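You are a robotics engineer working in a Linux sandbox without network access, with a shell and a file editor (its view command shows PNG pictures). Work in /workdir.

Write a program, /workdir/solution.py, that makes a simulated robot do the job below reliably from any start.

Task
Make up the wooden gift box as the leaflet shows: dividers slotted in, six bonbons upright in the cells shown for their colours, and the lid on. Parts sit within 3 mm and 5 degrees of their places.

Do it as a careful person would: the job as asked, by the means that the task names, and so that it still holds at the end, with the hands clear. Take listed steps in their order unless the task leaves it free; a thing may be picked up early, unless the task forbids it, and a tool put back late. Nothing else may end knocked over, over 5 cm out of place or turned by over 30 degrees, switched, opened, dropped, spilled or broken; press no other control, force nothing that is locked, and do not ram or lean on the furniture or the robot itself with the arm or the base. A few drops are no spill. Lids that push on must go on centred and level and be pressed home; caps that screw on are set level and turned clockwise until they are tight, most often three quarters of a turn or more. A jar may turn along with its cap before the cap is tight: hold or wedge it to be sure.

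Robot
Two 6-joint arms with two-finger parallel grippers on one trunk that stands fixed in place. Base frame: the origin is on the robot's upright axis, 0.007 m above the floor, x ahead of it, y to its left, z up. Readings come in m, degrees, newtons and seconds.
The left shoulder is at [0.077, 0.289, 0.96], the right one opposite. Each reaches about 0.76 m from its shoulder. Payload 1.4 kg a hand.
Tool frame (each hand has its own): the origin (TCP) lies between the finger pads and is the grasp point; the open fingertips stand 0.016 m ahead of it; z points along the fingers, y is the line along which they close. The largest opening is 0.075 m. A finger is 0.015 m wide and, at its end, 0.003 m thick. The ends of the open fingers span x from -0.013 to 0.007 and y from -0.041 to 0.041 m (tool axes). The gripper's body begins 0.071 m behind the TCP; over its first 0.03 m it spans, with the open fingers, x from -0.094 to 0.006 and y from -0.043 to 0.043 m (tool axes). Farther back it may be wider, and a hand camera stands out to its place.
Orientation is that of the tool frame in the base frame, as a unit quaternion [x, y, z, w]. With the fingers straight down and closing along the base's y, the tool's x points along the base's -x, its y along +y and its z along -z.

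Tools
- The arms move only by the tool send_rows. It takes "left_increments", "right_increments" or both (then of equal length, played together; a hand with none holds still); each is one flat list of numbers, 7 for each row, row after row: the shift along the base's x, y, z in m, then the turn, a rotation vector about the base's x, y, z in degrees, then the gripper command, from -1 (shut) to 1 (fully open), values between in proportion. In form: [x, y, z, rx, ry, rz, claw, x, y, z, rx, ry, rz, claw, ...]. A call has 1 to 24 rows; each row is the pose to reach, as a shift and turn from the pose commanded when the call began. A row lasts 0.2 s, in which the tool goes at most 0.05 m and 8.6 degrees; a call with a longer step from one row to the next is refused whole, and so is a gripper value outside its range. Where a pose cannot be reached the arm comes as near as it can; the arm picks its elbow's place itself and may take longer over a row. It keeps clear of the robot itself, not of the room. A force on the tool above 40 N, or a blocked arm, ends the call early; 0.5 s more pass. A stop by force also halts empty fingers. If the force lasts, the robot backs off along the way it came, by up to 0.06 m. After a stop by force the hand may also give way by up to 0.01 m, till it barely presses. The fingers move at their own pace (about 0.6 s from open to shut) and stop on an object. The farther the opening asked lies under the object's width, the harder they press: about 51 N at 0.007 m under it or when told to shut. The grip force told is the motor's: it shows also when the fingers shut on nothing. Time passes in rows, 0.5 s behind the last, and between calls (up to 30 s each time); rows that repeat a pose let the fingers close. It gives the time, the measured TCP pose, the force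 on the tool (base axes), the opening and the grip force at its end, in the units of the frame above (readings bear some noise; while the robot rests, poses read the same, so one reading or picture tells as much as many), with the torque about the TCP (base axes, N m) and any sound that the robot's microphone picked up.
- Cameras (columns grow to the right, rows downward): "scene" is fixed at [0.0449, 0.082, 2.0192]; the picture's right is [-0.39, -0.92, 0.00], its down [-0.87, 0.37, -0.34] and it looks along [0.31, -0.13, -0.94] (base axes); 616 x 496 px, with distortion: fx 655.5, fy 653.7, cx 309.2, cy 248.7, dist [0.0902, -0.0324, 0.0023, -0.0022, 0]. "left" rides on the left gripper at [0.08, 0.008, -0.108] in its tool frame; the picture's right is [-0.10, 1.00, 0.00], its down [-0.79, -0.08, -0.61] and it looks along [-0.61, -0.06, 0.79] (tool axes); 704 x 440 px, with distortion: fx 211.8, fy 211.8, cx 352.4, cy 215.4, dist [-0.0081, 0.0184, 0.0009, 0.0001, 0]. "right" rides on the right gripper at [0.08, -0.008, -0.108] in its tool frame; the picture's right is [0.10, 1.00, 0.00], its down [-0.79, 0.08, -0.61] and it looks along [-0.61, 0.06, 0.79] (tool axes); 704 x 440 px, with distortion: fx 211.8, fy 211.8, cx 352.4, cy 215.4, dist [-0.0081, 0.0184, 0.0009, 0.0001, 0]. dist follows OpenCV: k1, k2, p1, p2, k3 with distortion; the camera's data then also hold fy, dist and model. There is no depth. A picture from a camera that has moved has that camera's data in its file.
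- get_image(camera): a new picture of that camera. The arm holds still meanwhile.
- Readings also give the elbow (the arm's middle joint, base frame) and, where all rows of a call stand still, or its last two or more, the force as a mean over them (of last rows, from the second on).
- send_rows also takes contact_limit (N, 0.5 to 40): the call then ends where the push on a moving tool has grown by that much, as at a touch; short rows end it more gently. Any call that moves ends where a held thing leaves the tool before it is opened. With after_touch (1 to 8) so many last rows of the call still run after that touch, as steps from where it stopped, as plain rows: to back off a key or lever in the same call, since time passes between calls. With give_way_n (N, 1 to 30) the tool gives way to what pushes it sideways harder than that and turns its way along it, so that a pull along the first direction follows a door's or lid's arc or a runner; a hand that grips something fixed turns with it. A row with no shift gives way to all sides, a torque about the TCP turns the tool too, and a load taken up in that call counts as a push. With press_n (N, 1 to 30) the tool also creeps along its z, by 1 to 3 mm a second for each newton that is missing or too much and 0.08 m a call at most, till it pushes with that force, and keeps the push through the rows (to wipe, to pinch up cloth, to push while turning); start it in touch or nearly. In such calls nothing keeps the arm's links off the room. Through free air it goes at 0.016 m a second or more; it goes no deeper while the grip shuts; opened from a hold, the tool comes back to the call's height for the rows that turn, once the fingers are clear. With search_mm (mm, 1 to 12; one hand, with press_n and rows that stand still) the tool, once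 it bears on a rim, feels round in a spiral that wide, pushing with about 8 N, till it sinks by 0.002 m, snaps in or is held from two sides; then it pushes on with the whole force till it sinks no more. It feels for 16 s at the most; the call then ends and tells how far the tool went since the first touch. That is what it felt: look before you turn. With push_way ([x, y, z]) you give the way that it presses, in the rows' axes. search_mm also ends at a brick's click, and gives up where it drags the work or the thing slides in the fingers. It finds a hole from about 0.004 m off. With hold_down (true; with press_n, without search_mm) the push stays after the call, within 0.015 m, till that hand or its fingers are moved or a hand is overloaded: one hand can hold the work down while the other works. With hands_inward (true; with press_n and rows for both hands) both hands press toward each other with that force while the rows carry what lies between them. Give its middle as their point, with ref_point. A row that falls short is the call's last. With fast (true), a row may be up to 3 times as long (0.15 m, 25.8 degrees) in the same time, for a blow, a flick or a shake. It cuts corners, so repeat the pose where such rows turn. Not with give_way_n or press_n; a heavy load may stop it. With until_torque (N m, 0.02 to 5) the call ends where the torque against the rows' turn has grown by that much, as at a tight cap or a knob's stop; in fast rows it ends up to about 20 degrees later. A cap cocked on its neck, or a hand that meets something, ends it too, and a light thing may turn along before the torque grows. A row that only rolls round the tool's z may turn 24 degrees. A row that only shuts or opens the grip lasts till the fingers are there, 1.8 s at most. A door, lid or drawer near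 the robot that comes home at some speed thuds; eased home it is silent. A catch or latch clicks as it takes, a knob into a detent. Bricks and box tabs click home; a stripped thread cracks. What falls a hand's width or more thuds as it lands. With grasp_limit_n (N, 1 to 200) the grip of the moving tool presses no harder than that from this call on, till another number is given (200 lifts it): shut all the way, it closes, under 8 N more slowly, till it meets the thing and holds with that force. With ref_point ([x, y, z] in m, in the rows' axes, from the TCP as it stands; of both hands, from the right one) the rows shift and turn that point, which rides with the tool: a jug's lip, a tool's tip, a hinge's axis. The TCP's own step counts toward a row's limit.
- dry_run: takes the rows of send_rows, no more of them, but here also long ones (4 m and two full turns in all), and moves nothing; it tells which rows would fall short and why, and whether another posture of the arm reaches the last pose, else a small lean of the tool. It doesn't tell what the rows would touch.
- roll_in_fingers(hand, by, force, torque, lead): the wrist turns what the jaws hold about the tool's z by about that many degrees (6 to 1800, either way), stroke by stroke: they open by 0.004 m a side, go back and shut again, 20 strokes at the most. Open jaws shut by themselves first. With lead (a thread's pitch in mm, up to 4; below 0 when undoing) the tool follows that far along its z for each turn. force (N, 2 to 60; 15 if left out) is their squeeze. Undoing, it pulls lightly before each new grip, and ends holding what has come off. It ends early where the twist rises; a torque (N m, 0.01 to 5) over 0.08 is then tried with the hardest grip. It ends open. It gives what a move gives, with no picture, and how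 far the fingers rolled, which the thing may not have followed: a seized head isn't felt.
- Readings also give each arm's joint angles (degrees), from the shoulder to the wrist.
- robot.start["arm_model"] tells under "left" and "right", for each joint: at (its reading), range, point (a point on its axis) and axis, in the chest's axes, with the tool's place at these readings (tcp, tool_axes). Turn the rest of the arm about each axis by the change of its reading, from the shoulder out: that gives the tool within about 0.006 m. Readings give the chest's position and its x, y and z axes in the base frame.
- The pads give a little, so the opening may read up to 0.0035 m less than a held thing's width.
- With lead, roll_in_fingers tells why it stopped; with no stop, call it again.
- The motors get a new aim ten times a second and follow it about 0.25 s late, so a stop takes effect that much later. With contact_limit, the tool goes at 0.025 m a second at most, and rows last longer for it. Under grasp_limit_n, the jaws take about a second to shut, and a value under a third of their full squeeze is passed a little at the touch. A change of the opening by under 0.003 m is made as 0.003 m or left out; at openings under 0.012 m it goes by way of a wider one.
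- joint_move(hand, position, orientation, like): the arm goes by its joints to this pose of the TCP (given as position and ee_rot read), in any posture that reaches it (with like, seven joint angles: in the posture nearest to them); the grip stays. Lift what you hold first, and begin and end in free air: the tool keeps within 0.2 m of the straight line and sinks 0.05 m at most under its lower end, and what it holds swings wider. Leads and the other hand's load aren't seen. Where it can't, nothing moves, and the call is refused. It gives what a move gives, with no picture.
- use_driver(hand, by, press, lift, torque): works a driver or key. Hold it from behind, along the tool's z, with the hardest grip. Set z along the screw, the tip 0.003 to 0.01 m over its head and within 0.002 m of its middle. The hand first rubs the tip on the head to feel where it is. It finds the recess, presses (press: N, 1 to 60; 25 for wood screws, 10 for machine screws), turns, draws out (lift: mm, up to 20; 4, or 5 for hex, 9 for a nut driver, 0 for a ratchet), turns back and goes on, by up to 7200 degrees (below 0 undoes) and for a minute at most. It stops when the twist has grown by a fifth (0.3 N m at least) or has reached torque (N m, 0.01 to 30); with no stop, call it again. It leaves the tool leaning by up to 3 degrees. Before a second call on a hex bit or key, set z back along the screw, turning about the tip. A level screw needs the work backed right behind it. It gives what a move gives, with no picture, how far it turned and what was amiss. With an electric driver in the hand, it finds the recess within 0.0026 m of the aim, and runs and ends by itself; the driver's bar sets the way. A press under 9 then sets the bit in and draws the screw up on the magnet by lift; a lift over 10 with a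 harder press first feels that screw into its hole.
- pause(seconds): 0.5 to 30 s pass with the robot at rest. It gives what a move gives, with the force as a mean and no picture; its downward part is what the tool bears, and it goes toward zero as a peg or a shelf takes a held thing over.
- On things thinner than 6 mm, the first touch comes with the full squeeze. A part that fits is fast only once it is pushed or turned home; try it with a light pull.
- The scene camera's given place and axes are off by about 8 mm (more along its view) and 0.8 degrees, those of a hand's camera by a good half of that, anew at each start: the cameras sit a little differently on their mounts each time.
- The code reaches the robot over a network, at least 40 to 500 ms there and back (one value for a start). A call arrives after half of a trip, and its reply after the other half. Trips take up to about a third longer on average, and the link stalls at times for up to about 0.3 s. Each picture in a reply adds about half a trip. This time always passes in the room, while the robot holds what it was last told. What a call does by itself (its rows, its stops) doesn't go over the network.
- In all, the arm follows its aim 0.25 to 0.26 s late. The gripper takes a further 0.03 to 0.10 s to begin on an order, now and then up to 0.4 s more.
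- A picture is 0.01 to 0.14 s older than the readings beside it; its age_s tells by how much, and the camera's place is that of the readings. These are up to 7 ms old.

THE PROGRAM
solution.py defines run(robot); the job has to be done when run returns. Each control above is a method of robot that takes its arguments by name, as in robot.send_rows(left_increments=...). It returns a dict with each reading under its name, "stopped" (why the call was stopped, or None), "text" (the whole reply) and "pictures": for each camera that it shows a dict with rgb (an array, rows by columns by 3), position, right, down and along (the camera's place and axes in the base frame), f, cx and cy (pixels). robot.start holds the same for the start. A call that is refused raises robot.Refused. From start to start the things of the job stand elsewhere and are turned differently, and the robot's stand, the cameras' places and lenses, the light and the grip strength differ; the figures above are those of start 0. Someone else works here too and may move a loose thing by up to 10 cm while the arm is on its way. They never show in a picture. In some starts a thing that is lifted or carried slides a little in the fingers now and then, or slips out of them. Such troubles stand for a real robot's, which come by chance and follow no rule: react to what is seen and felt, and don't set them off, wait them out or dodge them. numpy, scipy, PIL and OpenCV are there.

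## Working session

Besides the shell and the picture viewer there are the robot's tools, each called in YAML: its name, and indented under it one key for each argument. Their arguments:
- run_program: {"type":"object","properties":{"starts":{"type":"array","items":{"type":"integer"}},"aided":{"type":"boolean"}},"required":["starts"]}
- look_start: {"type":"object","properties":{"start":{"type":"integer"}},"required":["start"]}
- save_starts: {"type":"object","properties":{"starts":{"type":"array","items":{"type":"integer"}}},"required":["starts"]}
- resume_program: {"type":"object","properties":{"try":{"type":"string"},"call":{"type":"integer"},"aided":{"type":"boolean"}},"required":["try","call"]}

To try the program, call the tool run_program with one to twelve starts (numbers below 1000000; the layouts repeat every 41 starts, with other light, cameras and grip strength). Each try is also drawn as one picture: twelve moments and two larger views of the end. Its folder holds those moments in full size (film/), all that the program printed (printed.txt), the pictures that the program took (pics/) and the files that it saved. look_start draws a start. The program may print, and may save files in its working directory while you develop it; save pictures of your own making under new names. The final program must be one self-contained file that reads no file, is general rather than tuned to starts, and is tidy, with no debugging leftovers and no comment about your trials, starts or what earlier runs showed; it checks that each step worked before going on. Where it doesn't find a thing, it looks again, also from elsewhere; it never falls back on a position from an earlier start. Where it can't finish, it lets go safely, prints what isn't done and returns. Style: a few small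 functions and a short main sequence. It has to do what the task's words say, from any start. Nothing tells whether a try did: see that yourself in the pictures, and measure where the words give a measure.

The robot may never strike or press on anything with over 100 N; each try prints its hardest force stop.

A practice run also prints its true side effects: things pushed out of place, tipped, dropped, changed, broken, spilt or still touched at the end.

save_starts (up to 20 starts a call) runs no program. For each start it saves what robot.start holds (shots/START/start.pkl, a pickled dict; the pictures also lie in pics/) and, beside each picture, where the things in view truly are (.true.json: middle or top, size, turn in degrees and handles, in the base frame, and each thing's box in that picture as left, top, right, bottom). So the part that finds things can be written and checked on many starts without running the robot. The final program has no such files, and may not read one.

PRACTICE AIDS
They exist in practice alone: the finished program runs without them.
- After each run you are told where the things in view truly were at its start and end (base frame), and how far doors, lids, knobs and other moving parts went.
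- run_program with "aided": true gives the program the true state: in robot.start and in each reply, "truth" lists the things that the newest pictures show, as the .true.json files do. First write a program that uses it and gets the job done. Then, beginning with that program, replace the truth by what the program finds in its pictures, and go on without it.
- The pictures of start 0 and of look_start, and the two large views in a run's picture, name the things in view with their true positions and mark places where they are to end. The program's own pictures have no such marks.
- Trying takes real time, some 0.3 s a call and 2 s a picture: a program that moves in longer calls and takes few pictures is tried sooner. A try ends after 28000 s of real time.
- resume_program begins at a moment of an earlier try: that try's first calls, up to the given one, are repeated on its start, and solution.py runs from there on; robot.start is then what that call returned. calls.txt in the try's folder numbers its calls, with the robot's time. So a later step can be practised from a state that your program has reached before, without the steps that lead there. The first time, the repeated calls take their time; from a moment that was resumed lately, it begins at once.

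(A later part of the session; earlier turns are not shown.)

```bash
cd /workdir && wc -l src/*.py && cat src/a_geom.py src/d_arm.py
```

```text
  100 src/a_geom.py
  208 src/b_shapes.py
  269 src/c_vision.py
  216 src/d_arm.py
  105 src/e_things.py
  191 src/f_bench.py
  584 src/g_steps.py
   45 src/h_main.py
 1718 total
"""Make up the bonbon gift box: dividers in, six bonbons in their cells, lid on.

Lengths are in mm, angles in degrees, and a pose is a 4 x 4 matrix. The arms' readings are too
rough for these fits, so each part is steered by the hand's camera: the outlines of the part, of
the box and of the fingers are fitted to its pictures.
"""
from collections import namedtuple
from contextlib import suppress
from copy import copy
from functools import cached_property, partial
from itertools import product
from operator import itemgetter

import cv2
import numpy as np
from numpy.linalg import inv, norm
from scipy.optimize import least_squares
from scipy.spatial.transform import Rotation


class Trouble(Exception):
    """A step did not go as planned, but may be tried again."""


class Impossible(Exception):
    """The job cannot be finished."""


# ------------------------------------------------------------------------------------- poses

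UP = np.array([0.0, 0, 1])


def pose(position, axes=np.eye(3)):
    position = np.asarray(position, float)
    result = np.zeros(position.shape[:-1] + (4, 4))
    result[..., :3, :3], result[..., :3, 3], result[..., 3, 3] = axes, position, 1
    return result


def displaced(offsets):
    """The poses for rows of three shifts and a rotation vector."""
    offsets = np.array(offsets, float)
    axes = Rotation.from_rotvec(offsets[..., 3:].reshape(-1, 3), degrees=True).as_matrix()
    return pose(offsets[..., :3], axes.reshape(offsets.shape[:-1] + (3, 3)))


def offsets_of(frame):
    return np.r_[frame[:3, 3], Rotation.from_matrix(frame[:3, :3]).as_rotvec(degrees=True)]


def shift(x=0, y=0, z=0):
    return pose([x, y, z])


def turn(x=0, y=0, z=0, about=(0, 0, 0)):
    return displaced([*about, x, y, z]) @ pose(-np.array(about))


def moved(frames, points):
    return np.asarray(points, float) @ frames[..., :3, :3].swapaxes(-1, -2) + frames[..., None, :3, 3]


def heading(frame):
    return np.degrees(np.arctan2(-frame[0, 1], frame[1, 1]))


def lean(frame):
    return np.degrees(np.arccos(np.clip(frame[2, 2], -1, 1)))


def levelled(frame):
    return pose(frame[:3, 3]) @ turn(z=heading(frame))


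def grounded(frame, points):
    return shift(z=-moved(frame, points)[:, 2].min()) @ frame


def facing_axes(eye):
    """Two directions across the line of sight, and the one toward the eye."""
    return np.vstack([np.linalg.svd([eye])[2][1:], unit(eye)])


def wrapped(angle):
    return (angle + 180) % 360 - 180


def dot(a, b):
    return (a * b).sum(-1, keepdims=True)


def unit(vectors):
    return vectors / (norm(vectors, axis=-1, keepdims=True) + 1e-9)


def grid(*ranges):
    return np.stack(np.meshgrid(*ranges, indexing="ij"), -1).reshape(-1, len(ranges)).astype(float)


# -------------------------------------------------------------------------------------- arms

DOWN = turn(y=180)
REACH = 510     # from the shoulder to the wrist's first joint
GENTLY = 1      # newtons of grip on a bonbon
FIRMLY = 4.2    # from a firmer grip the fingers spring far apart when they open
SNUG = 31.2     # the opening that just clears a bonbon


def hand_pose(x, y, z, yaw=0, tilt=0):
    """The tool pose whose fingertips reach down to this point, turned and leaning back."""
    height = z + 6 * abs(np.sin(np.radians(tilt)))
    return shift(x, y, height) @ turn(z=yaw) @ turn(y=-tilt) @ DOWN @ shift(z=-TIP)


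def posture(side, tools):
    """A point on each of the arm's six joint axes, and those axes, at these tool poses."""
    x, z = tools[..., :3, 0], tools[..., :3, 2]
    wrist = tools[..., :3, 3] - 43.8 * x - 166.2 * z
    foot = np.broadcast_to([60.0, 300 * side, 960], wrist.shape)
    out = unit((wrist - foot) * [1, 1, 0])
    across = np.cross(UP, out)
    down = unit(z - dot(z, across) * across)
    shoulder, cuff = foot + 20 * out, wrist - 74 * down
    way = unit(cuff - shoulder)
    span = dot(cuff - shoulder, way)
    ahead = np.minimum((span ** 2 + 264 ** 2 - 252.2 ** 2) / (2 * span), 264)
    elbow = shoulder + ahead * way + np.sqrt(264 ** 2 - ahead ** 2) * np.cross(way, across)
    return ([foot, shoulder, elbow, cuff, wrist, wrist],
            [np.cross(out, across), across, across, across, np.cross(down, across), z])


def slack(side, tools):
    """How far these tool poses lie inside the arm's limits, in mm or degrees."""
    (_, shoulder, elbow, cuff, _, _), (_, across, _, _, _, z) = posture(side, tools)
    down = unit(z - dot(z, across) * across)
    bend = np.arccos(np.clip(dot(unit(cuff - elbow), down), -1, 1))
    roll = np.arctan2(dot(tools[..., :3, 0], across), dot(tools[..., :3, 1], across))
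    camera_and_back = moved(tools, [(80, 8 * side, -108), (-68, 26, -48), (-68, -26, -48)])
    ahead, _, high = np.moveaxis(camera_and_back, -1, 0)
    off_body = np.maximum(ahead - 189, np.minimum(ahead - 140, high - 866))
    return np.concatenate([REACH - norm(cuff - shoulder, axis=-1, keepdims=True), off_body,
                           99 - np.degrees(bend), 112 - abs(np.degrees(roll))], -1).min(-1)


def within_reach(side, tools):
    """These tool poses, drawn in toward the shoulder where the arm is too short for them."""
    (_, shoulder, _, cuff, _, _), _ = posture(side, tools)
    excess = np.maximum(norm(cuff - shoulder, axis=-1, keepdims=True) - REACH - 2, 0)
    return pose(excess * unit((shoulder - cuff) * [1, 1, 0])) @ tools


def skewing(side, tools, errors):
    """The motion of the tool that these errors of the joints' angles make."""
    motion = np.eye(4)
    for point, axis, error in zip(*posture(side, tools), errors):
        motion = motion @ displaced(np.concatenate([point, axis * error], -1)) @ pose(-point)
    return motion


def eased(count):
    return (1 - np.cos(np.linspace(0, np.pi, int(np.ceil(count * np.pi / 2)) + 2)[1:])) / 2


def straight(start, end, step):
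    """Poses from start to end, setting off and arriving gently, at most `step` apart."""
    change = offsets_of(inv(start) @ end)
    shares = eased(max(norm(change[:3]) / step, norm(change[3:]) / min(step / 2, 7)))
    return list(start @ displaced(shares[:, None] * change))


def in_rows(start, path):
    """The path's poses, with more between any that lie too far apart for one row."""
    for end in path:
        change = offsets_of(inv(start) @ end)
        count = int(max(norm(change[:3]) / 49, norm(change[3:]) / 8.5)) + 1
        yield from start @ displaced(np.linspace(0, change, count + 1)[1:])
        start = end


def swing(side, start, end):
    """Poses from start to end that turn the hand the way round that its wrist allows."""
    def values(tool):
        across = posture(side, tool)[1][1]
        facing = np.degrees(np.arctan2(-across[0], across[1]))
        yaw, *rest = Rotation.from_matrix((tool @ DOWN)[:3, :3]).as_euler("ZYX", degrees=True)
        return np.r_[tool[:3, 3], facing + wrapped(yaw - facing), rest]

    change = values(end) - values(start)
    rows = values(start) + eased(max(norm(change[:3]) / 40, abs(change[3:]).sum() / 7))[:, None] * change
    return list(pose(rows[:, :3], Rotation.from_euler("ZYX", rows[:, 3:], degrees=True).as_matrix()) @ DOWN)


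class Hand:
    """One arm with its gripper and camera."""

    def __init__(self, robot, name, side):
        self.robot, self.name, self.side = robot, name, side
        self.errors, self.cast, self.claw, self.spread = np.zeros(6), 0, 1.0, 75
        self.held, self.hold, self.grasp, self.taken_at = None, None, np.eye(4), None
        self.note(robot.start)
        self.command, self.sag = self.reading, np.zeros(3)
        self.mount = inv(self.reading) @ camera_pose(robot.start["pictures"][name])

    def note(self, reply):
        axes = Rotation.from_quat(reply[self.name + "_ee_rot"]).as_matrix()
        self.reading = pose(np.array(reply[self.name + "_position"]) * 1000, axes)
        self.opening = reply[self.name + "_gripper_width"] * 1000
        self.squeeze, self.push = reply[self.name + "_grip_force"], reply[self.name + "_wrist_force"][2]

    @property
    def tool(self):
        return skewing(self.side, self.reading, self.errors) @ self.reading

    def readings(self, tools, rounds=4):
        """What the arm reads with the tool at these poses."""
        readings = tools
        for _ in range(rounds):
            readings = inv(skewing(self.side, readings, self.errors)) @ tools
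        return readings

    def send(self, rows, **limits):
        try:
            reply = self.robot.send_rows(**{self.name + "_increments": np.ravel(rows).tolist()}, **limits)
        except self.robot.Refused as refusal:
            raise Trouble(f"the {self.name} arm refuses to move: {refusal}") from None
        self.note(reply)
        return reply

    def follow(self, path, **limits):
        """Take the tool through these poses, allowing for the joints' errors and their sag."""
        aims = within_reach(self.side, pose(-self.sag) @ self.readings(np.array(path)))
        aims = list(in_rows(self.command, aims))
        for some in np.array_split(aims, (len(aims) + 23) // 24):
            turns = Rotation.from_matrix((some @ inv(self.command))[:, :3, :3]).as_rotvec(degrees=True)
            rows = np.c_[(some - self.command)[:, :3, 3] / 1000, turns, [self.claw] * len(some)]
            reply = self.send(rows, **limits)
            self.command = self.reading
            if reply["stopped"]:
                raise Trouble(f"the {self.name} hand was stopped: {reply['stopped']}")
            if "out of reach" in reply["text"]:
                return
            self.command = some[-1]

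    def allow_for_lag(self, share):
        self.sag += share * np.clip((self.reading - self.command)[:3, 3] - self.sag, -5, 5)

    def glide(self, *targets, step=10, sway=0, **limits):
        """Go straight from target to target, swaying this far to either side on the way."""
        stops = [self.tool, *targets]
        path = [tool for start, end in zip(stops, targets) for tool in straight(start, end, step)]
        path = [tool @ shift(y=sway * np.sin((len(path) - i) * np.pi / 4)) for i, tool in enumerate(path)]
        self.follow(path + stops[-1:], **limits)

    def settle(self, target):
        """Come down on the target from above: the joints' friction then acts alike each time."""
        self.glide(shift(z=7) @ target, target, step=3)
        self.allow_for_lag((0.8, 0.9, 0.55))

    def press(self, force):
        """Push straight down with about this many newtons, and ease off again."""
        with suppress(Trouble):
            self.glide(shift(z=-20) @ self.tool, step=2, contact_limit=force)
        self.glide(shift(z=-2) @ self.tool)

    def travel(self, target, height):
        """Go to the target, with the tool no lower than this height on the way across."""
        for _ in range(3):
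            start, end = (shift(z=max(0, height - p[2, 3])) @ p for p in (self.tool, target))
            self.follow(straight(self.tool, start, 15) + swing(self.side, start, end)
                        + straight(end, target, 15) + [target])
            if norm((self.tool - target)[:3, 3]) < 50:
                self.allow_for_lag(0.4)
                return
            to_easy_reach = unit([380, 200 * self.side] - self.tool[:2, 3])
            self.glide(shift(*30 * to_easy_reach) @ self.tool)
        raise Trouble(f"the {self.name} hand does not get where it should")

    def grip(self, opening, force=200):
        self.claw = min(opening / 37.5 - 1, 1.0)
        self.send([0, 0, 0, 0, 0, 0, self.claw] * 3, grasp_limit_n=force)

    def close_on(self, thing):
        self.grip(0, GENTLY if thing.soft else 200)

    def release(self):
        """Open just clear of a bonbon, by the least step that the fingers make, and keep firmly there."""
        for _ in range(3):
            wanted = max(self.opening + 2.8, SNUG - 1)
            self.grip(wanted, GENTLY)
            if self.opening > wanted - 0.8:
                break
        self.grip(wanted)
        self.held = None

    def pinch(self):
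        """Close on a bonbon from close by, and anew if the grip turns out rather firm."""
        for _ in range(5):
            self.grip(SNUG)
            if self.push > 4:       # fingertips that drag on something close with a jerk
                self.glide(shift(z=min(self.push + 1, 8)) @ self.tool)
            self.grip(0, GENTLY)
            if self.squeeze < FIRMLY:
                break

    def is_gripping(self):
        return self.hold.least < self.opening < self.hold.width + 1.2

    def view(self, picture, reading):
        tool = skewing(self.side, reading, self.errors) @ reading
        return View(picture, tool @ self.mount, self.cast).without(tool, gripper_hulls(self.opening))

    def look(self):
        return self.view(self.robot.get_image(camera=self.name)["pictures"][self.name], self.reading)
```

```bash
cd /workdir && cat src/g_steps.py
```

```text
# ---------------------------------------------------------------------------------- handling

# How near to its aim a part must be steered, along and about its axes.
ROUGHLY = (2.5, 2.5, 3, 3, 3, 3)
CLOSELY = (1.5, 1.3, 1.5, 2, 2, 1.5)
EXACTLY = (0.9, 0.9, 1.8, 2, 1.5, 0.8)

# How far a thing may be found to have shifted and turned in the fingers.
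PLAY = {"box": (0.15, 0.2, 1, 0.5, 2, 0.5), "divider": (1.5, 0.2, 0.01, 0.5, 0.01, 0.5),
        "lid": (0.15, 0.2, 1, 0.5, 2, 0.5), "bonbon": (0.15, 0.2, 1, 0.01, 0.01, 0.01)}


def check_grasp(hand, view):
    """See that the thing is still in the fingers, and note if it has slid in them."""
    thing, before = hand.held, hand.tool @ hand.grasp
    if not hand.is_gripping():
        raise Trouble(f"the {thing.name} is not in the hand")
    with suppress(Trouble):
        guesses = [shift(z=-slide) @ before for slide in (range(0, 11, 2) if thing.shape is LID else [0])]
        frame, quality = max((fit(view, thing.shape, guess, PLAY[thing.kind], pivot=hand.hold.spot)
                              for guess in guesses), key=itemgetter(1))
        points, pixels, _ = view.project(thing.shape, frame)
        if quality > 0.55 and norm(view.pixels(before, points) - pixels, axis=1).max() > 1:
            hand.grasp = inv(hand.tool) @ frame
    if thing.kind == "divider" and abs((inv(before) @ hand.tool @ hand.grasp)[0, 3]) > 1.2:
        raise Trouble(f"the {thing.name} has slid in the fingers")


def observe(bench, hand, goal):
    """Look at the goal, and at what the hand brings to the box."""
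    view, before = hand.look(), goal.pose
    if not bench.find(bench.unobstructed(view, hand), goal) or norm(offsets_of(inv(before) @ goal.pose)) > 25:
        raise Trouble(f"the {goal.name} is not where it was")
    if hand.held and goal is bench.box:
        check_grasp(hand, bench.inside(view, hand.held, hand.tool @ hand.grasp))
    return view


def steer(bench, hand, goal, offset, tolerance):
    """Bring what the hand holds, or is about to hold, to this offset from the goal."""
    for lenience in (1, 1, 1.2, 1.4, 1.7, 2, 2):
        before = goal.pose
        hand.settle(before @ offset @ inv(hand.grasp))
        ray = unit(observe(bench, hand, goal).eye(goal.pose))
        if goal.soft and not goal.home:     # only its width tells how far off it is: pool the looks
            change = (inv(before) @ goal.pose)[:3, 3]
            goal.place(before @ pose(change - ray * dot(ray, change) / 2))
        error = offsets_of(inv(goal.pose @ offset) @ hand.tool @ hand.grasp)
        if (abs(error) / tolerance).max() < lenience:
            return
        if error[2] > 5.5:
            break
    raise Trouble(f"the hand does not come into line with the {goal.name}")


def lead(bench, hand, *offsets, step=5, sway=0):
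    """Take the held part through these offsets from the box."""
    hand.glide(*[bench.box.pose @ offset @ inv(hand.grasp) for offset in offsets], step=step, sway=sway)


def sink(bench, hand, *offsets, **manner):
    """Lead the held part down through these offsets; tells how far above the last one it stays."""
    lead(bench, hand, *offsets, **manner)
    observe(bench, hand, bench.box)
    height = (inv(bench.box.pose) @ hand.tool @ hand.grasp)[2, 3]
    if height > max(offsets[-1][2, 3] + 4, hand.held.seat[2, 3] + 2.5):
        raise Trouble(f"the {hand.held.name} is caught")
    return height - offsets[-1][2, 3]


def approach(bench, thing, plan):
    """Bring the open fingers round the thing as planned."""
    hand, hold, boxed = plan.hand, plan.hold, thing.home is bench.box
    hand.hold, hand.grasp = hold, inv(hold.tool)
    above = shift(z=36 if boxed else 24) @ plan.facing @ hold.tool
    hand.spread = SNUG if boxed and thing.soft else hold.width + (8 if boxed else 16)
    hand.grip(hand.spread)
    bench.go(hand, thing.pose @ above)
    observe(bench, hand, thing)
    hand.glide(thing.pose @ above)
    if boxed:
        steer(bench, hand, thing, shift(z=14) @ plan.facing, EXACTLY)
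        hand.glide(thing.pose @ plan.facing @ hold.tool, step=3)
        observe(bench, hand, thing)
        if (inv(thing.pose) @ hand.tool @ hand.grasp)[2, 3] > 3.5:
            raise Trouble(f"the fingers do not get down to the {thing.name}")
    else:   # a bonbon may stand lower than it looks, and must not be caught by its top
        steer(bench, hand, thing, shift(z=-1.5 * thing.round) @ plan.facing, CLOSELY)


def pick(bench, thing, plan):
    """Take hold of the thing as planned and lift it a little."""
    hand, hold = plan.hand, plan.hold
    thing.misses.append(thing.pose @ plan.facing @ hold.tool)
    approach(bench, thing, plan)
    if thing.soft:
        hand.pinch()
    else:
        hand.grip(0)
    if not hand.is_gripping():
        hand.grip(hand.spread, GENTLY)
        if thing.soft:
            thing.lose(thing.pose)
        raise Trouble(f"the fingers have missed the {thing.name}")
    thing.misses.pop()
    error = offsets_of(inv(hand.tool @ hand.grasp @ hold.spot) @ thing.pose @ plan.facing @ hold.spot)
    hand.grasp = hand.grasp @ hold.spot @ displaced(error * [1, 0, 1, 0, 1, 0]) @ inv(hold.spot)
    hand.held, hand.taken_at = thing, hand.tool
    thing.place(thing.pose)
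    bench.shape_rack()
    hand.glide(shift(z=16) @ hand.tool, step=6)


def let_go(hand):
    hand.grip(hand.spread, GENTLY if hand.held.soft else 200)
    hand.held = None
    hand.glide(shift(z=45) @ hand.tool)


def comes_free(bench, hand):
    """Draw the hand up out of the box, and go down again if the box has come along."""
    low = hand.tool
    hand.glide(shift(z=45) @ low)
    if bench.find(bench.unobstructed(hand.look(), hand), bench.box):
        return True
    hand.glide(low, step=5)
    return False


def slanted(seat, corner, inward, height, rise=0):
    """A pose over the seat in which one corner hangs lower than the next ones, by this rise."""
    sides = np.sign([*corner, 0])
    x, y = (np.degrees(rise / 2 / reach) if reach else 0 for reach in corner)
    return seat @ pose(height * UP - inward * sides) @ turn(-y, x, about=(*corner, 0))


def easiest(hand, goal, offsets):
    """That of these offsets from the goal to which the arm best brings what it holds."""
    return max(offsets, key=lambda offset: slack(hand.side, goal.pose @ offset @ hand.hold.tool))


def standing_pose(bench, hand):
    """Where the divider between the fingers is seen to stand on top of the rack."""
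    rack, shape, slips = bench.rack, hand.held.shape, np.arange(-18, 18, 0.5)
    view = observe(bench, hand, rack)
    frame = levelled(inv(rack.pose) @ hand.tool @ inv(hand.hold.tool))
    frame = rack.pose @ shift(z=RACK_TOP - frame[2, 3]) @ frame
    wood = sample(view.colour("slat"), view.pixels(frame, grid(slips + shape.blocks[0, 0, 0], [0], [0])))
    frame = frame @ shift(x=slips[np.cumsum(wood).argmin()])
    return fit(view, shape, frame, (2, 0.3, 0.1, 0.5, 0.1, 0.5), (3, 2, 1.5))[0]


def square_up(bench, hand):
    """Let the held divider stand on top of the rack between the fingers, and take it anew."""
    rack, hold = bench.rack, hand.hold
    locate(bench, rack)
    stand = easiest(hand, rack, [shift(-26, 0, RACK_TOP) @ turn(z=angle) for angle in (90, -90)])
    hand.grasp = inv(hold.tool)
    bench.go(hand, rack.pose @ shift(z=45) @ stand @ hold.tool, height=125)
    observe(bench, hand, rack)
    steer(bench, hand, rack, shift(z=35) @ stand, ROUGHLY)
    frame = rack.pose @ shift(z=1) @ stand
    hand.glide(frame @ hold.tool, step=4)
    for _ in range(3):
        hand.grip(hold.width + 3)
        hand.glide(frame @ hold.tool, step=2)
        hand.grip(0)
        frame = standing_pose(bench, hand)
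        hand.grasp = inv(hand.tool) @ frame
        if norm((frame @ hold.tool - hand.tool)[:3, 3]) < 3.5:
            break


def notch_shift(view, frame):
    """How far from its place the long divider's near notch is seen, as a dark line across it."""
    shifts = np.arange(-8, 4.1, 0.25)
    light = sample(view.tones[..., 0], view.pixels(frame, grid(shifts - CELL_X / 2, [0], [SLAT - 1.2])))
    return shifts[np.argmin(light - blurred(light, 10).ravel())]


def insert_long(bench, hand, seat):
    """Dip one end into its groove and draw it to the groove's back, so that the other end fits."""
    at = partial(slanted, shift(z=RIM - FLOOR) @ seat, (-LONG, 0))
    steer(bench, hand, bench.box, at(1.4, 4, 10), EXACTLY)
    if sink(bench, hand, at(1.4, -3.5, 10), at(-3, -4, 10), step=1, sway=1) > 1:
        raise Trouble("the long divider has missed its groove")
    if all(sink(bench, hand, at(-2, -6, 10), at(-6, -14, 10), step=0.7, sway=1.2) > 1.3 for _ in range(3)):
        raise Trouble("the long divider rests on the rim")
    if abs(notch_shift(hand.look(), hand.tool @ hand.grasp)) > 2.2:
        raise Trouble("the long divider has turned in the fingers")
    sink(bench, hand, at(0, -17), shift(z=-2.5) @ seat, step=2.5)
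    let_go(hand)


def insert_short(bench, hand, seat):
    """Slip the divider between the walls end first, then set its notch over the long one's."""
    at = partial(slanted, shift(z=RIM - FLOOR) @ seat, (-SHORT, 0))
    steer(bench, hand, bench.box, at(5, 5, 12), ROUGHLY)
    sink(bench, hand, at(5, -6, 12), at(-3, -6, 12), at(-7, -6, 6), at(-7, -8), step=3)
    steer(bench, hand, bench.box, shift(z=SLAT + 4) @ seat, (2, 0.9, 2.5, 2, 2, 1))
    sink(bench, hand, shift(z=6) @ seat, step=1.2, sway=1.2)
    sink(bench, hand, shift(z=-2.5) @ seat, step=3)
    let_go(hand)


def insert_bonbon(bench, hand, seat):
    """Lower the bonbon into the middle of its cell."""
    bonbon = hand.held
    steer(bench, hand, bench.box, shift(z=22) @ seat, (2.5, 1.3, 3, 3, 3, 3))
    steer(bench, hand, bench.box, shift(z=2.4) @ seat, (0.7, 0.6, 1.2, 3, 3, 3))
    bench.mishaps += hand.squeeze > FIRMLY
    hand.release()
    if not comes_free(bench, hand):
        hand.close_on(bonbon)
        hand.held = bonbon
        raise Trouble("the box has come up with the fingers")


def insert_lid(bench, hand, seat):
    """Dip one corner of the lid's plug into the box, draw it into the corner, and press it home."""
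    at = partial(slanted, shift(z=PLUG) @ seat, (-64, -43))
    steer(bench, hand, bench.box, at(3.5, 4, 9), CLOSELY)
    lead(bench, hand, at(3.5, -4, 9), at(-2, -4.5, 9), at(-4, -6.5), step=2.5)
    hand.press(20)
    let_go(hand)


# ------------------------------------------------------------------------------- making room

def free_places(bench, *movable, size=(72, 50)):
    """Places for a thing of this half size once these things are moved, and how tight each one is."""
    spots = patches(bench.table)

    def cells(frames, points):
        return (moved(frames, points) - spots[0, 0])[..., 1::-1] / PATCH

    for thing in movable:
        bench.bare |= (abs(moved(inv(thing.pose), spots)[..., :2]) < (82, 60)).all(-1) & (bench.top > 0)
    free = np.uint8(bench.bare)
    for thing in bench.things:
        if (thing.home or thing) not in movable and not thing.lost:
            cv2.fillConvexPoly(free, cv2.convexHull(np.int32(cells(thing.pose, thing.shape.points).round())), 0)
    room = PATCH * cv2.distanceTransform(free, cv2.DIST_L2, 5)
    middles = spots[::2, ::2][room[::2, ::2] > size[1] + 5]
    places = np.concatenate([pose(middles) @ turn(z=angle) for angle in range(0, 360, 15)])
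    gaps = sample(room, cells(places, dots(ring(*size, 0)))).min(1)
    return places[gaps > 14], np.maximum(35 - gaps[gaps > 14], 0) / 4


def filling_costs(bench, places):
    return sum(least_costs(bench, part, places @ part.seat) * (0.3 if part.round else 1)
               for part in bench.parts if not part.done)


def best_place(bench, *movable):
    """The free place at which the box is filled most easily, and what that costs."""
    places, costs = free_places(bench, *movable)
    carrying = least_costs(bench, bench.box, places)
    costs += filling_costs(bench, places) + np.where(carrying < 100, 3 + carrying / 10, np.inf)
    costs += norm((places - bench.box.pose)[:, :2, 3], axis=1) / 200
    return min(zip(costs, places), key=itemgetter(0), default=(np.inf, None))


def carry(bench, thing, place):
    """Set the thing down at another place on the table; a soft one is let go just short of it."""
    locate(bench, thing)
    plan = best_plan(bench, thing, place)
    hand = plan.hand
    if not hand.held:
        pick(bench, thing, plan)
        hand.grasp = hand.grasp @ inv(plan.facing)
        hand.hold = plan.hold._replace(spot=plan.facing @ plan.hold.spot, tool=plan.facing @ plan.hold.tool)
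    place = place @ best_plan(bench, thing, place).way
    bench.go(hand, shift(z=14) @ place @ inv(hand.grasp))
    check_grasp(hand, hand.look())
    hand.glide(shift(z=5 if thing.soft else -1) @ place @ inv(hand.grasp), step=3)
    thing.place(place)
    let_go(hand)
    observe(bench, hand, thing)


def make_room(bench):
    """Set the box where the hands can fill it; on a crowded table the lid makes way for it."""
    box, lid = bench.box, bench.parts[-1]
    for thing in [box] + bench.parts:
        locate(bench, thing)
    staying = filling_costs(bench, np.array([box.pose]))[0]
    moving, place = best_place(bench, box)
    swapping, lid_place = best_place(bench, box, lid)
    if swapping + 10 < min(staying, moving):
        places, costs = free_places(bench, lid)
        costs += least_costs(bench, lid, places) + 100 * (norm((places - lid_place)[:, :2, 3], axis=1) < 185)
        if costs.min(initial=100) < 100:
            persist(carry, bench, lid, places[costs.argmin()])
            moving, place = best_place(bench, box)
    if moving < staying:
        persist(carry, bench, box, place)


# ------------------------------------------------------------------------------------ checks

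def cameras_over(bench, spot, hand=None):
    """Bring a hand's camera over the spot from several sides, as nearly from above as the arms allow."""
    tilts, yaws = grid(range(0, 41, 5), range(0, 360, 15)).T
    tools = np.array([spot @ turn(z=yaw) @ turn(y=-tilt) for tilt, yaw in zip(tilts, yaws)])
    tools = tools @ DOWN @ shift(-50, 0, -72)
    off_picture = np.clip((inv(tools) @ bench.box.pose)[:, 0, 3], 0, 100)
    costs = tilts / 10 + off_picture / 60 + [strain(one, tools) + (one is not hand) for one in bench.hands]
    for _ in range(3 if costs.min() < np.inf else 0):
        which, best = np.unravel_index(costs.argmin(), costs.shape)
        bench.go(bench.hands[which], tools[best])
        yield bench.hands[which]
        costs[:, abs(wrapped(yaws - yaws[best])) < 40] += 5


def looks_into(bench, hand, cell):
    return (observe(bench, one, bench.box) for one in cameras_over(bench, cell, hand))


def looks_at_lid(bench, hand, seat):
    for height in (45, 65, 85):
        bench.go(hand, shift(z=height) @ seat @ hand.hold.tool)
        yield hand.look()


def check_divider(bench, divider, view, seat):
    """How far a divider is seen to be askew; its top is lighter and redder than what lies beside it."""
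    box, angles = bench.box, np.arange(-16, 16.1, 0.5)
    points = grid(np.linspace(-0.9, 0.9, 40) * divider.shape.blocks[0, 1, 0], [0, -3.2, 3.2], [SLAT])
    pixels = view.pixels(box.pose @ seat @ [turn(z=angle) for angle in angles], points)
    glow = (sample(view.tones, pixels) @ [0.5, 1, 0]).reshape(len(angles), -1, 3)
    ridge = np.clip(glow @ [1, -0.5, -0.5], -0.3, 0.3).mean(1)
    if ridge.max() < 0.04:
        return None
    divider.place(box.pose @ seat @ turn(z=angles[ridge.argmax()] / 2), box)
    return 0.6 * abs(angles[ridge.argmax()])


def note_in_cell(bench, bonbon, cell, view, frame):
    """How far from its cell's middle a bonbon is. The fingers fit in only about there, and draw it there."""
    cell = bench.box.pose @ cell
    frame = inv(cell) @ frame
    ray = view.eye(cell) - frame[:3, 3] - 15 * UP
    offset = (frame[:3, 3] - ray * frame[2, 3] / ray[2])[:2]
    spot = np.where(np.arange(2) == abs(offset).argmax(), offset, np.clip(offset, -0.7, 0.7))
    bonbon.place(cell @ shift(*spot) @ turn(z=90 * round(heading(frame) / 90)), bench.box)
    return norm(offset)


def check_bonbon(bench, bonbon, view, seat):
    """How far from the middle of its cell a bonbon is seen to stand."""
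    view = bench.inside(view, bonbon, bench.box.pose @ seat)
    guesses = bench.box.pose @ seat @ pose(grid([0, -4, 4], [0, -4, 4], [0]))
    frame, quality = best_match(view, bonbon.shape, guesses, (3, 3, 3, 0.01, 0.01, 0.01))
    if quality < 0.7 or norm((frame - guesses[0])[:2, 3]) > 15:     # a tipped one matches poorly
        return None
    return note_in_cell(bench, bonbon, seat, view, frame)


def check_lid(bench, lid, view, seat):
    """How far the lid is seen to stand proud or to slope."""
    seat = bench.box.pose @ seat
    frame, _ = best_match(view, LID, [seat], (3, 3, 3, 2, 2, 2))
    if frame is None:
        return None
    lid.place(frame)
    return max((inv(seat) @ frame)[2, 3], lean(inv(seat) @ frame))


def misfit(bench, part):
    """How far a part that has been put in is seen to be from its seat, in mm or degrees."""
    locate(bench, bench.box)
    hand, seat = part.plan.hand, part.seat @ part.plan.way
    for view in (looks_at_lid if part.shape is LID else looks_into)(bench, hand, bench.box.pose @ seat):
        error = part.check(bench, part, view, seat)
        if error is not None:
            return error
    part.lose(bench.box.pose @ part.seat)
    return np.inf


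# ---------------------------------------------------------------------------- strayed bonbons

def recognise(bonbon, view, places, least):
    """The bonbon, standing or tipped, if the view shows it this clearly near one of these places."""
    guesses = [place @ turn(z=angle) for place in places for angle in range(0, 360, 12)]
    clearness, shape, frame = match_tipped(view, bonbon.shape.ways_to_lie, guesses, 7)
    if clearness < least:
        return None
    found, bonbon.tipped.shape = bonbon.tipped if shape.tilt else bonbon, shape
    found.place(frame)
    return found


def seek_in_cell(bench, bonbon, cell, least):
    for view in looks_into(bench, None, bench.box.pose @ cell):
        view = bench.inside(aside_from(view, bench.bonbons), bonbon, bench.box.pose @ cell)
        found = recognise(bonbon, view, [bench.box.pose @ cell], least)
        if found:
            note_in_cell(bench, found, cell, view, found.pose)
            return found
    return None


def seek(bench, bonbon, near, least):
    """The bonbon as it is seen from above at about this place, standing or tipped, if it is there."""
    near = shift(*near[:2, 3], bench.table + DISH / 2)
    for other in bench.bonbons:
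        if abs((inv(bench.box.pose @ other.seat) @ near)[:2, 3]).max() < 23:
            return seek_in_cell(bench, bonbon, other.seat, least)
    around = bench.top & (norm(patches(near[2, 3]) - near[:3, 3], axis=-1) < 110)
    for hand in cameras_over(bench, near):
        view = aside_from(hand.look(), [bench.box, bench.rack, *bench.bonbons])
        places = [place for shape in bonbon.shape.ways_to_lie
                  for place in sweep(view, shape, near[2, 3], around)[:1]]
        found = places and recognise(bonbon, view, places, least)
        if found:
            return found
    return None


def likely_places(bench, bonbon, near):
    """Where a bonbon that was lost here may be: on the spot, in a free cell, or where its colour shows."""
    def distance(place):
        return norm((place - near)[:2, 3])

    yield near
    cells = [bench.box.pose @ other.seat for other in bench.bonbons if not other.done]
    yield from sorted((cell for cell in cells if 20 < distance(cell) < 110), key=distance)
    places = pose(patches(bench.table)[bench.top > 0])
    votes = sum(np.clip(colour_score(view, bonbon.shape.spots, places) - 0.3, 0, 0.5)
                for view in looks_around(bench, near))
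    for _ in range(3):
        if votes.max() > 0.7:
            yield places[votes.argmax()]
            votes[norm(places - places[votes.argmax()], axis=(1, 2)) < 30] = 0


def stand_up(bench, tipped):
    """Lay a tipped bonbon where there is room and reach, and turn it back toward its base."""
    hold, = holds((0, 0, 8), 180, 28.4, 0, [38])
    raised = grounded(turn(y=-58, about=(0, 0, 14)), tipped.shape.points) @ hold.tool
    places, costs = free_places(bench, size=(50, 15))
    places = places @ shift(x=-35)
    here = (norm((places - tipped.pose)[:, :2, 3], axis=1) < 10) & (places[:, :3, 0] @ tipped.pose[:3, 0] > 0.98)
    here &= not any(hand.held for hand in bench.hands)
    places[here] = tipped.pose
    costs += np.where(here, 0, 8 + least_costs(bench, tipped, places))
    costs += sum(6 * (norm((places - tool)[:, :2, 3], axis=1) < 30) for tool in tipped.misses)
    costs = costs + [strain(hand, places @ hold.tool) + strain(hand, places @ raised) for hand in bench.hands]
    if costs.min(initial=100) >= 100:
        raise Impossible("there is no room to stand up a tipped bonbon")
    which, best = np.unravel_index(costs.argmin(), costs.shape)
    if not here[best]:
        carry(bench, tipped, places[best])
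    hand = bench.hands[which]
    pick(bench, tipped, Plan(hand, np.eye(4), hold, np.eye(4)))
    hand.glide(shift(z=12) @ tipped.pose @ raised, shift(z=-1) @ tipped.pose @ raised, step=6)
    let_go(hand)


def track_down(bench, bonbon):
    """The bonbon as it is found, standing or tipped; a faint likeness will do only as a last resort."""
    bonbon.lose(bonbon.pose)
    for least in (0.83, 0.75):
        for near in likely_places(bench, bonbon, bonbon.pose):
            found = seek(bench, bonbon, near, least)
            if found:
                return found
    raise Impossible(f"the {bonbon.name} is nowhere to be seen")


def recover(bench, bonbon):
    """Find a bonbon that has got away, and see that it stands upright."""
    for _ in range(8):
        if not any(hand.held for hand in bench.hands) and track_down(bench, bonbon) is bonbon:
            return
        bonbon.home, bonbon.offset, bonbon.lost = bonbon.tipped, np.eye(4), True
        stand_up(bench, bonbon.tipped)
    raise Impossible(f"the {bonbon.name} will not stand")


# ------------------------------------------------------------------------------------- steps

def put_in(bench, part):
    """Fetch the part, unless a hand holds it already, and set it into its seat."""
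    locate(bench, bench.box)
    if part.round and part.lost:
        persist(recover, bench, part)
    if part.kind == "divider" and part.lost:
        raise Impossible(f"the {part.name} has fallen, and only an upright one can be taken")
    locate(bench, part)
    if not is_feasible(bench, part):
        make_room(bench)
    plan = best_plan(bench, part, bench.box.pose @ part.seat)
    hand, seat = plan.hand, part.seat @ plan.way
    if not hand.held:
        pick(bench, part, plan)
    elif part.kind == "divider":
        square_up(bench, hand)
    above = shift(z=RIM + 14 - seat[2, 3]) @ seat
    if part.shape is LID:   # it hides most of the box, so the first look is from aside
        above = easiest(hand, bench.box, [above @ pose(aside * plan.hold.tool[:3, 1]) for aside in (-40, 40)])
    bench.go(hand, bench.box.pose @ above @ inv(hand.grasp))
    observe(bench, hand, bench.box)
    steer(bench, hand, bench.box, above, 4)
    part.insert(bench, hand, seat)
    part.plan = plan


def put_back(bench, hand):
    with suppress(Trouble):
        bench.go(hand, shift(z=4 if hand.held.soft else 10) @ hand.taken_at)
        if not hand.held.soft:
            hand.press(5)
        let_go(hand)


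def back_off(bench):
    """Lift the hands clear of everything, and note if one has lost what it held."""
    bench.mishaps += 1
    for hand in bench.hands:
        with suppress(Trouble):
            part, spot = hand.held, (inv(bench.box.pose) @ hand.tool @ hand.grasp)[:3, 3]
            if part in bench.parts and (abs(spot) < (72, 50, RIM)).all() and not comes_free(bench, hand):
                hand.release()
                raise Impossible(f"the {part.name} is stuck in the box")
            if hand.tool[2, 3] < bench.table + 75:
                hand.glide(shift(z=bench.table + 80 - hand.tool[2, 3]) @ hand.tool, step=6)
        if hand.held:
            hand.close_on(hand.held)
            if not hand.is_gripping():
                hand.held.lose(hand.tool @ hand.grasp)
                if hand.opening > 1:    # it hangs askew
                    put_back(bench, hand)
                hand.held = None


def persist(step, bench, *arguments):
    """Do the step, backing off and trying again when it goes wrong."""
    for _ in range(8):
        try:
            return step(bench, *arguments)
        except Trouble as trouble:
            print("Trying again:", trouble)
            back_off(bench)
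    raise Impossible("a step went wrong too often")


def install(bench, part):
    """Put the part in, and again until it is seen to sit well; tells whether it had to be handled."""
    for tries, allowed in enumerate((2.5, 2.2, 2.3, 2.5, 2.7, 2.9)):
        if tries:
            persist(put_in, bench, part)
        error = persist(misfit, bench, part) if part.plan else np.inf
        part.done = error < allowed or error < 2.7 and not is_feasible(bench, part)
        if part.done:
            part.error = error
            return tries > 0
        bench.mishaps += part.plan is not None
    raise Impossible(f"the {part.name} will not sit in its place")


def fill(bench, parts):
    """Install the parts in order; go over those put in before after any mishap, and at the end."""
    for _ in range(25):
        bench.mishaps = 0
        handled = [install(bench, part) for part in parts if not bench.mishaps]
        if not any(handled) and not bench.mishaps:
            return
    raise Impossible("the parts keep nudging each other")


def stand_clear(bench):
    """Set down what a hand may still hold where it came from, and take both hands away."""
    for hand in bench.hands:
        if hand.held:
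            put_back(bench, hand)
        with suppress(Trouble):
            hand.travel(station(hand, PARKED), bench.table + 110)
```

```bash
cd /workdir && cat src/e_things.py src/h_main.py; cat dev/x13.py; cat dev/mk.sh
```

```text
# ------------------------------------------------------------------------------------ things

Hold = namedtuple("Hold", "spot tool width least cost")
Plan = namedtuple("Plan", "hand facing hold way")


class Thing:
    """A thing of the job: where it was last seen, how to hold it, and its seat in the box."""

    def __init__(self, name, shape, holds=(), seat=np.eye(4), insert=None, check=None, tipped=None):
        self.name, self.shape, self.holds, self.seat = name, shape, holds, seat
        self.insert, self.check = insert, check
        self.tipped = tipped                        # a bonbon as it is when it has tipped over
        self.kind = name.split()[-1]
        self.soft, self.round = self.kind == "bonbon", isinstance(shape, Dome)
        self.home, self.offset = None, np.eye(4)    # what it stands in, and its pose there
        self.misses = []                            # tool poses in which it could not be taken
        self.lost, self.done, self.plan, self.error = True, False, None, None

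    @property
    def pose(self):
        return self.home.pose @ self.offset if self.home else self.offset

    def place(self, frame, home=None):
        self.home, self.offset, self.lost = home, inv(home.pose) @ frame if home else frame, False

    def lose(self, near):
        self.home, self.offset, self.lost = None, near, True


def holds(place, yaw, width, best_tilt, tilts, cost=0, roll=0, least=None):
    tips = pose(place) @ turn(z=yaw)
    return [Hold(tips @ shift(z=4), tips @ turn(x=roll) @ hand_pose(0, 0, 0, 0, tilt), width,
                 least or 0.9 * width - 1.9, cost + ((tilt - best_tilt) / 10) ** 2) for tilt in tilts]


def strain(hand, tools):
    """A cost that grows as these poses, and the way down to them, near the arm's limits."""
    readings = hand.readings(tools, 1)
    room = np.minimum(slack(hand.side, readings), slack(hand.side, shift(z=45) @ readings))
    return np.interp(room, (-3, 0, 5, 10, 20), (40, 12, 2, 0.5, 0), left=np.inf)


def crowding(frame, hold):
    """A cost for fingers in a bonbon's cell: they must pass the rim, and lean off a wall beside them."""
    cell, tool = (frame[:2, 3] / (CELL_X, CELL_Y)).round(), frame @ hold.tool
    outline = moved(tool, FINGER_PROFILE)
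    room = np.min((64.8, 43.4) - abs(outline[outline[:, 2] < RIM, :2]))
    sideways, roll = cell @ tool[:2, 1].round(), np.sign(tool[2, 1].round(1))
    off_middle = abs((frame[:2, 3] - cell * (CELL_X, CELL_Y)) @ tool[:2, 1])
    if room < 2 or off_middle > 1 or sideways and roll != sideways:
        return np.inf
    return max(5 - room, 0) / 2 + (2 + 4 * abs(tool[0, 1]) if sideways else abs(roll))


def hindrance(bench, bonbon, tools):
    """A cost for what stands in the way of the open fingers, or of the camera's sight of the bonbon."""
    others = np.vstack([moved(other.pose, other.shape.points) for other in bench.things
                        if other is not bonbon and not other.lost])
    others = others[norm(others - bonbon.pose[:3, 3], axis=1) < 30 + others[:, 2] - bench.table]
    gaps = others[:, None, None] - moved(tools, along(finger_edges(44) + [((0, 0, TIP), (30, 0, -30))], 6)[0])
    return ((norm(gaps[..., :2], axis=-1) < 5) & (gaps[..., 2] > -3)).any(0).sum(-1)


def plans(bench, thing, seats):
    """All ways to take the thing to these seats, each with its costs."""
    def turns(step):
        return [turn(z=angle) for angle in range(0, 360, max(step, thing.shape.symmetry))]

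    facings, frames = turns(90 if thing.home else 15), thing.pose
    if thing.home is bench.box and thing in bench.parts:    # it goes along with the box
        frames = (seats @ inv(thing.seat) @ thing.offset)[..., None, :, :]
    in_hand = [(hand, hand.hold) for hand in bench.hands if hand.held is thing]
    usable = [hand for hand in bench.hands if not (hand.held and thing.kind in ("box", "lid"))]
    for hand, hold in in_hand or product(usable, thing.holds):
        tools = thing.pose @ facings @ hold.tool
        costs = strain(hand, frames @ facings @ hold.tool) + [hold.cost + abs(heading(t)) / 200 for t in tools]
        costs += sum(2 * (norm((tools - tool)[:, :3, :3], axis=(1, 2)) < 0.2) for tool in thing.misses)
        if thing.soft and thing.home:
            costs += [crowding(frame, hold) for frame in thing.offset @ facings]
        elif thing.soft:
            costs += hindrance(bench, thing, tools)
        for way in turns(90):
            cost = (0 if in_hand else costs.min(-1)) + (crowding(thing.seat @ way, hold) if thing.soft else 0)
            if np.min(cost) < np.inf:
                tools = seats @ way @ hold.tool
                yield (cost + strain(hand, tools) - slack(hand.side, tools) / 500,
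                       Plan(hand, facings[costs.argmin() % len(facings)], hold, way))


def best_plan(bench, thing, seat):
    cost, plan = min(plans(bench, thing, seat), key=itemgetter(0), default=(np.inf, None))
    if cost == np.inf:
        raise Impossible(f"no hand can take the {thing.name} to its place")
    return plan


def least_costs(bench, thing, seats):
    return np.min([np.full(len(seats), 100.0)] + [cost for cost, _ in plans(bench, thing, seats)], 0)


def is_feasible(bench, part):
    return least_costs(bench, part, np.array([bench.box.pose @ part.seat]))[0] < 30


# --------------------------------------------------------------------------------------- job

LEAFLET = (("green", "brown", "pink"),
           ("orange", "white", "purple"))


def dividers():
    middle = holds((0, 0, 8.5), 0, 3, 18, range(-10, 41, 5))
    beside_notch = [hold for tilt in range(0, 41, 5) for hold in holds((11 + tilt / 7, 0, 8.5), 0, 3, 20, [tilt])]
    yield Thing("long divider", divider_shape(LONG), middle, shift(z=FLOOR), insert_long, check_divider)
    for x in (-CELL_X / 2, CELL_X / 2):
        yield Thing("short divider", divider_shape(SHORT), beside_notch, shift(x, 0, FLOOR) @ turn(z=90),
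                    insert_short, check_divider)


def bonbons():
    upright = [hold for roll, tilt in product((-8, 0, 8), range(10, 41, 5))
               for hold in holds((0, 0, 11.8 - tilt / 16), 0, 28.4, 13, [tilt], roll=roll)]
    any_way = [hold for roll, yaw in product((-8, 0, 8), range(0, 360, 30))
               for hold in holds((0, 0, 9), yaw, 31, 13, range(10, 41, 10),
                                 {180: 0, 90: 1, 270: 1, 0: 3}.get(yaw, 5), roll, least=21)]
    for y, row in zip((CELL_Y, -CELL_Y), LEAFLET):
        for x, colour in zip((CELL_X, 0, -CELL_X), row):
            yield Thing(colour + " bonbon", Dome(colour), upright, shift(x, y, FLOOR),
                        insert_bonbon, check_bonbon, Thing("tipped bonbon", None, any_way))


def box_lid():
    by_handle = holds((0, 0, 16), 0, 13.2, 25, range(10, 41, 5))
    by_handle += holds((0, 0, 16), 90, 47.2, 20, range(10, 46, 5), cost=1)
    return Thing("lid", LID, by_handle, shift(z=RIM - PLUG), insert_lid, check_lid)


def run(robot):
    contents, lid = [*dividers(), *bonbons()], box_lid()
    bench = Bench(robot, contents + [lid])
    try:
        persist(survey, bench)
        persist(make_room, bench)
        fill(bench, contents)
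        install(bench, lid)
        print("Done. Seen off their places by:", ", ".join(f"{p.name} {p.error:.1f}" for p in bench.parts))
    except (Trouble, Impossible) as reason:
        print(f"Stopping, as {reason}. Not in place:", ", ".join(p.name for p in bench.parts if not p.done))
    stand_clear(bench)


def run(robot):
    bench = Bench(robot, [*dividers(), *bonbons(), box_lid()])
    persist(survey, bench); rng = np.random.default_rng(int(bench.table * 100))
    for part, cmd in zip(bench.bonbons, (27.5, 0) * 3):
        all_holds = part.holds; low = 0
        for roll in list(rng.permutation(3)) * 2:
            part.holds = all_holds[7 * roll:7 * roll + 7]
            if low > 12: break
            try:
                plan = min((Plan(h, turn(z=a), hold, np.eye(4)) for h in bench.hands for hold in part.holds for a in range(0, 360, 30)), key=lambda p: strain(p.hand, part.pose @ p.facing @ p.hold.tool) + p.hold.cost + abs(heading(part.pose @ p.facing @ p.hold.tool)) / 200 + hindrance(bench, part, np.array([part.pose @ p.facing @ p.hold.tool]))[0])
                hand = plan.hand; _Q['facing'] = plan.facing
                approach(bench, part, plan)
                for i in range(12):
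                    hand.grip(SNUG); w, t = hand.opening, REC.t
                    hand.grip(cmd, GENTLY); a = hand.opening, hand.squeeze, REC.t - t
                    if cmd: hand.grip(0, GENTLY)
                    print(' EXP', part.name[:2], roll, i, '%.1f %.1f %.1f %.1f %.1f %.1f %.2f' % (cmd, hand.opening, hand.squeeze, w, *a))
                    low += hand.opening < 26.5
                    hand.grip(40, GENTLY)
            except (Trouble, Impossible) as e: print(' BAD', part.name, e)
            hand.grip(44, GENTLY)
            with suppress(Trouble): hand.glide(shift(z=45) @ hand.tool)
cd /workdir; cat src/*.py $1 dev/tail.py > solution.py; python3 -c "import solution"
```

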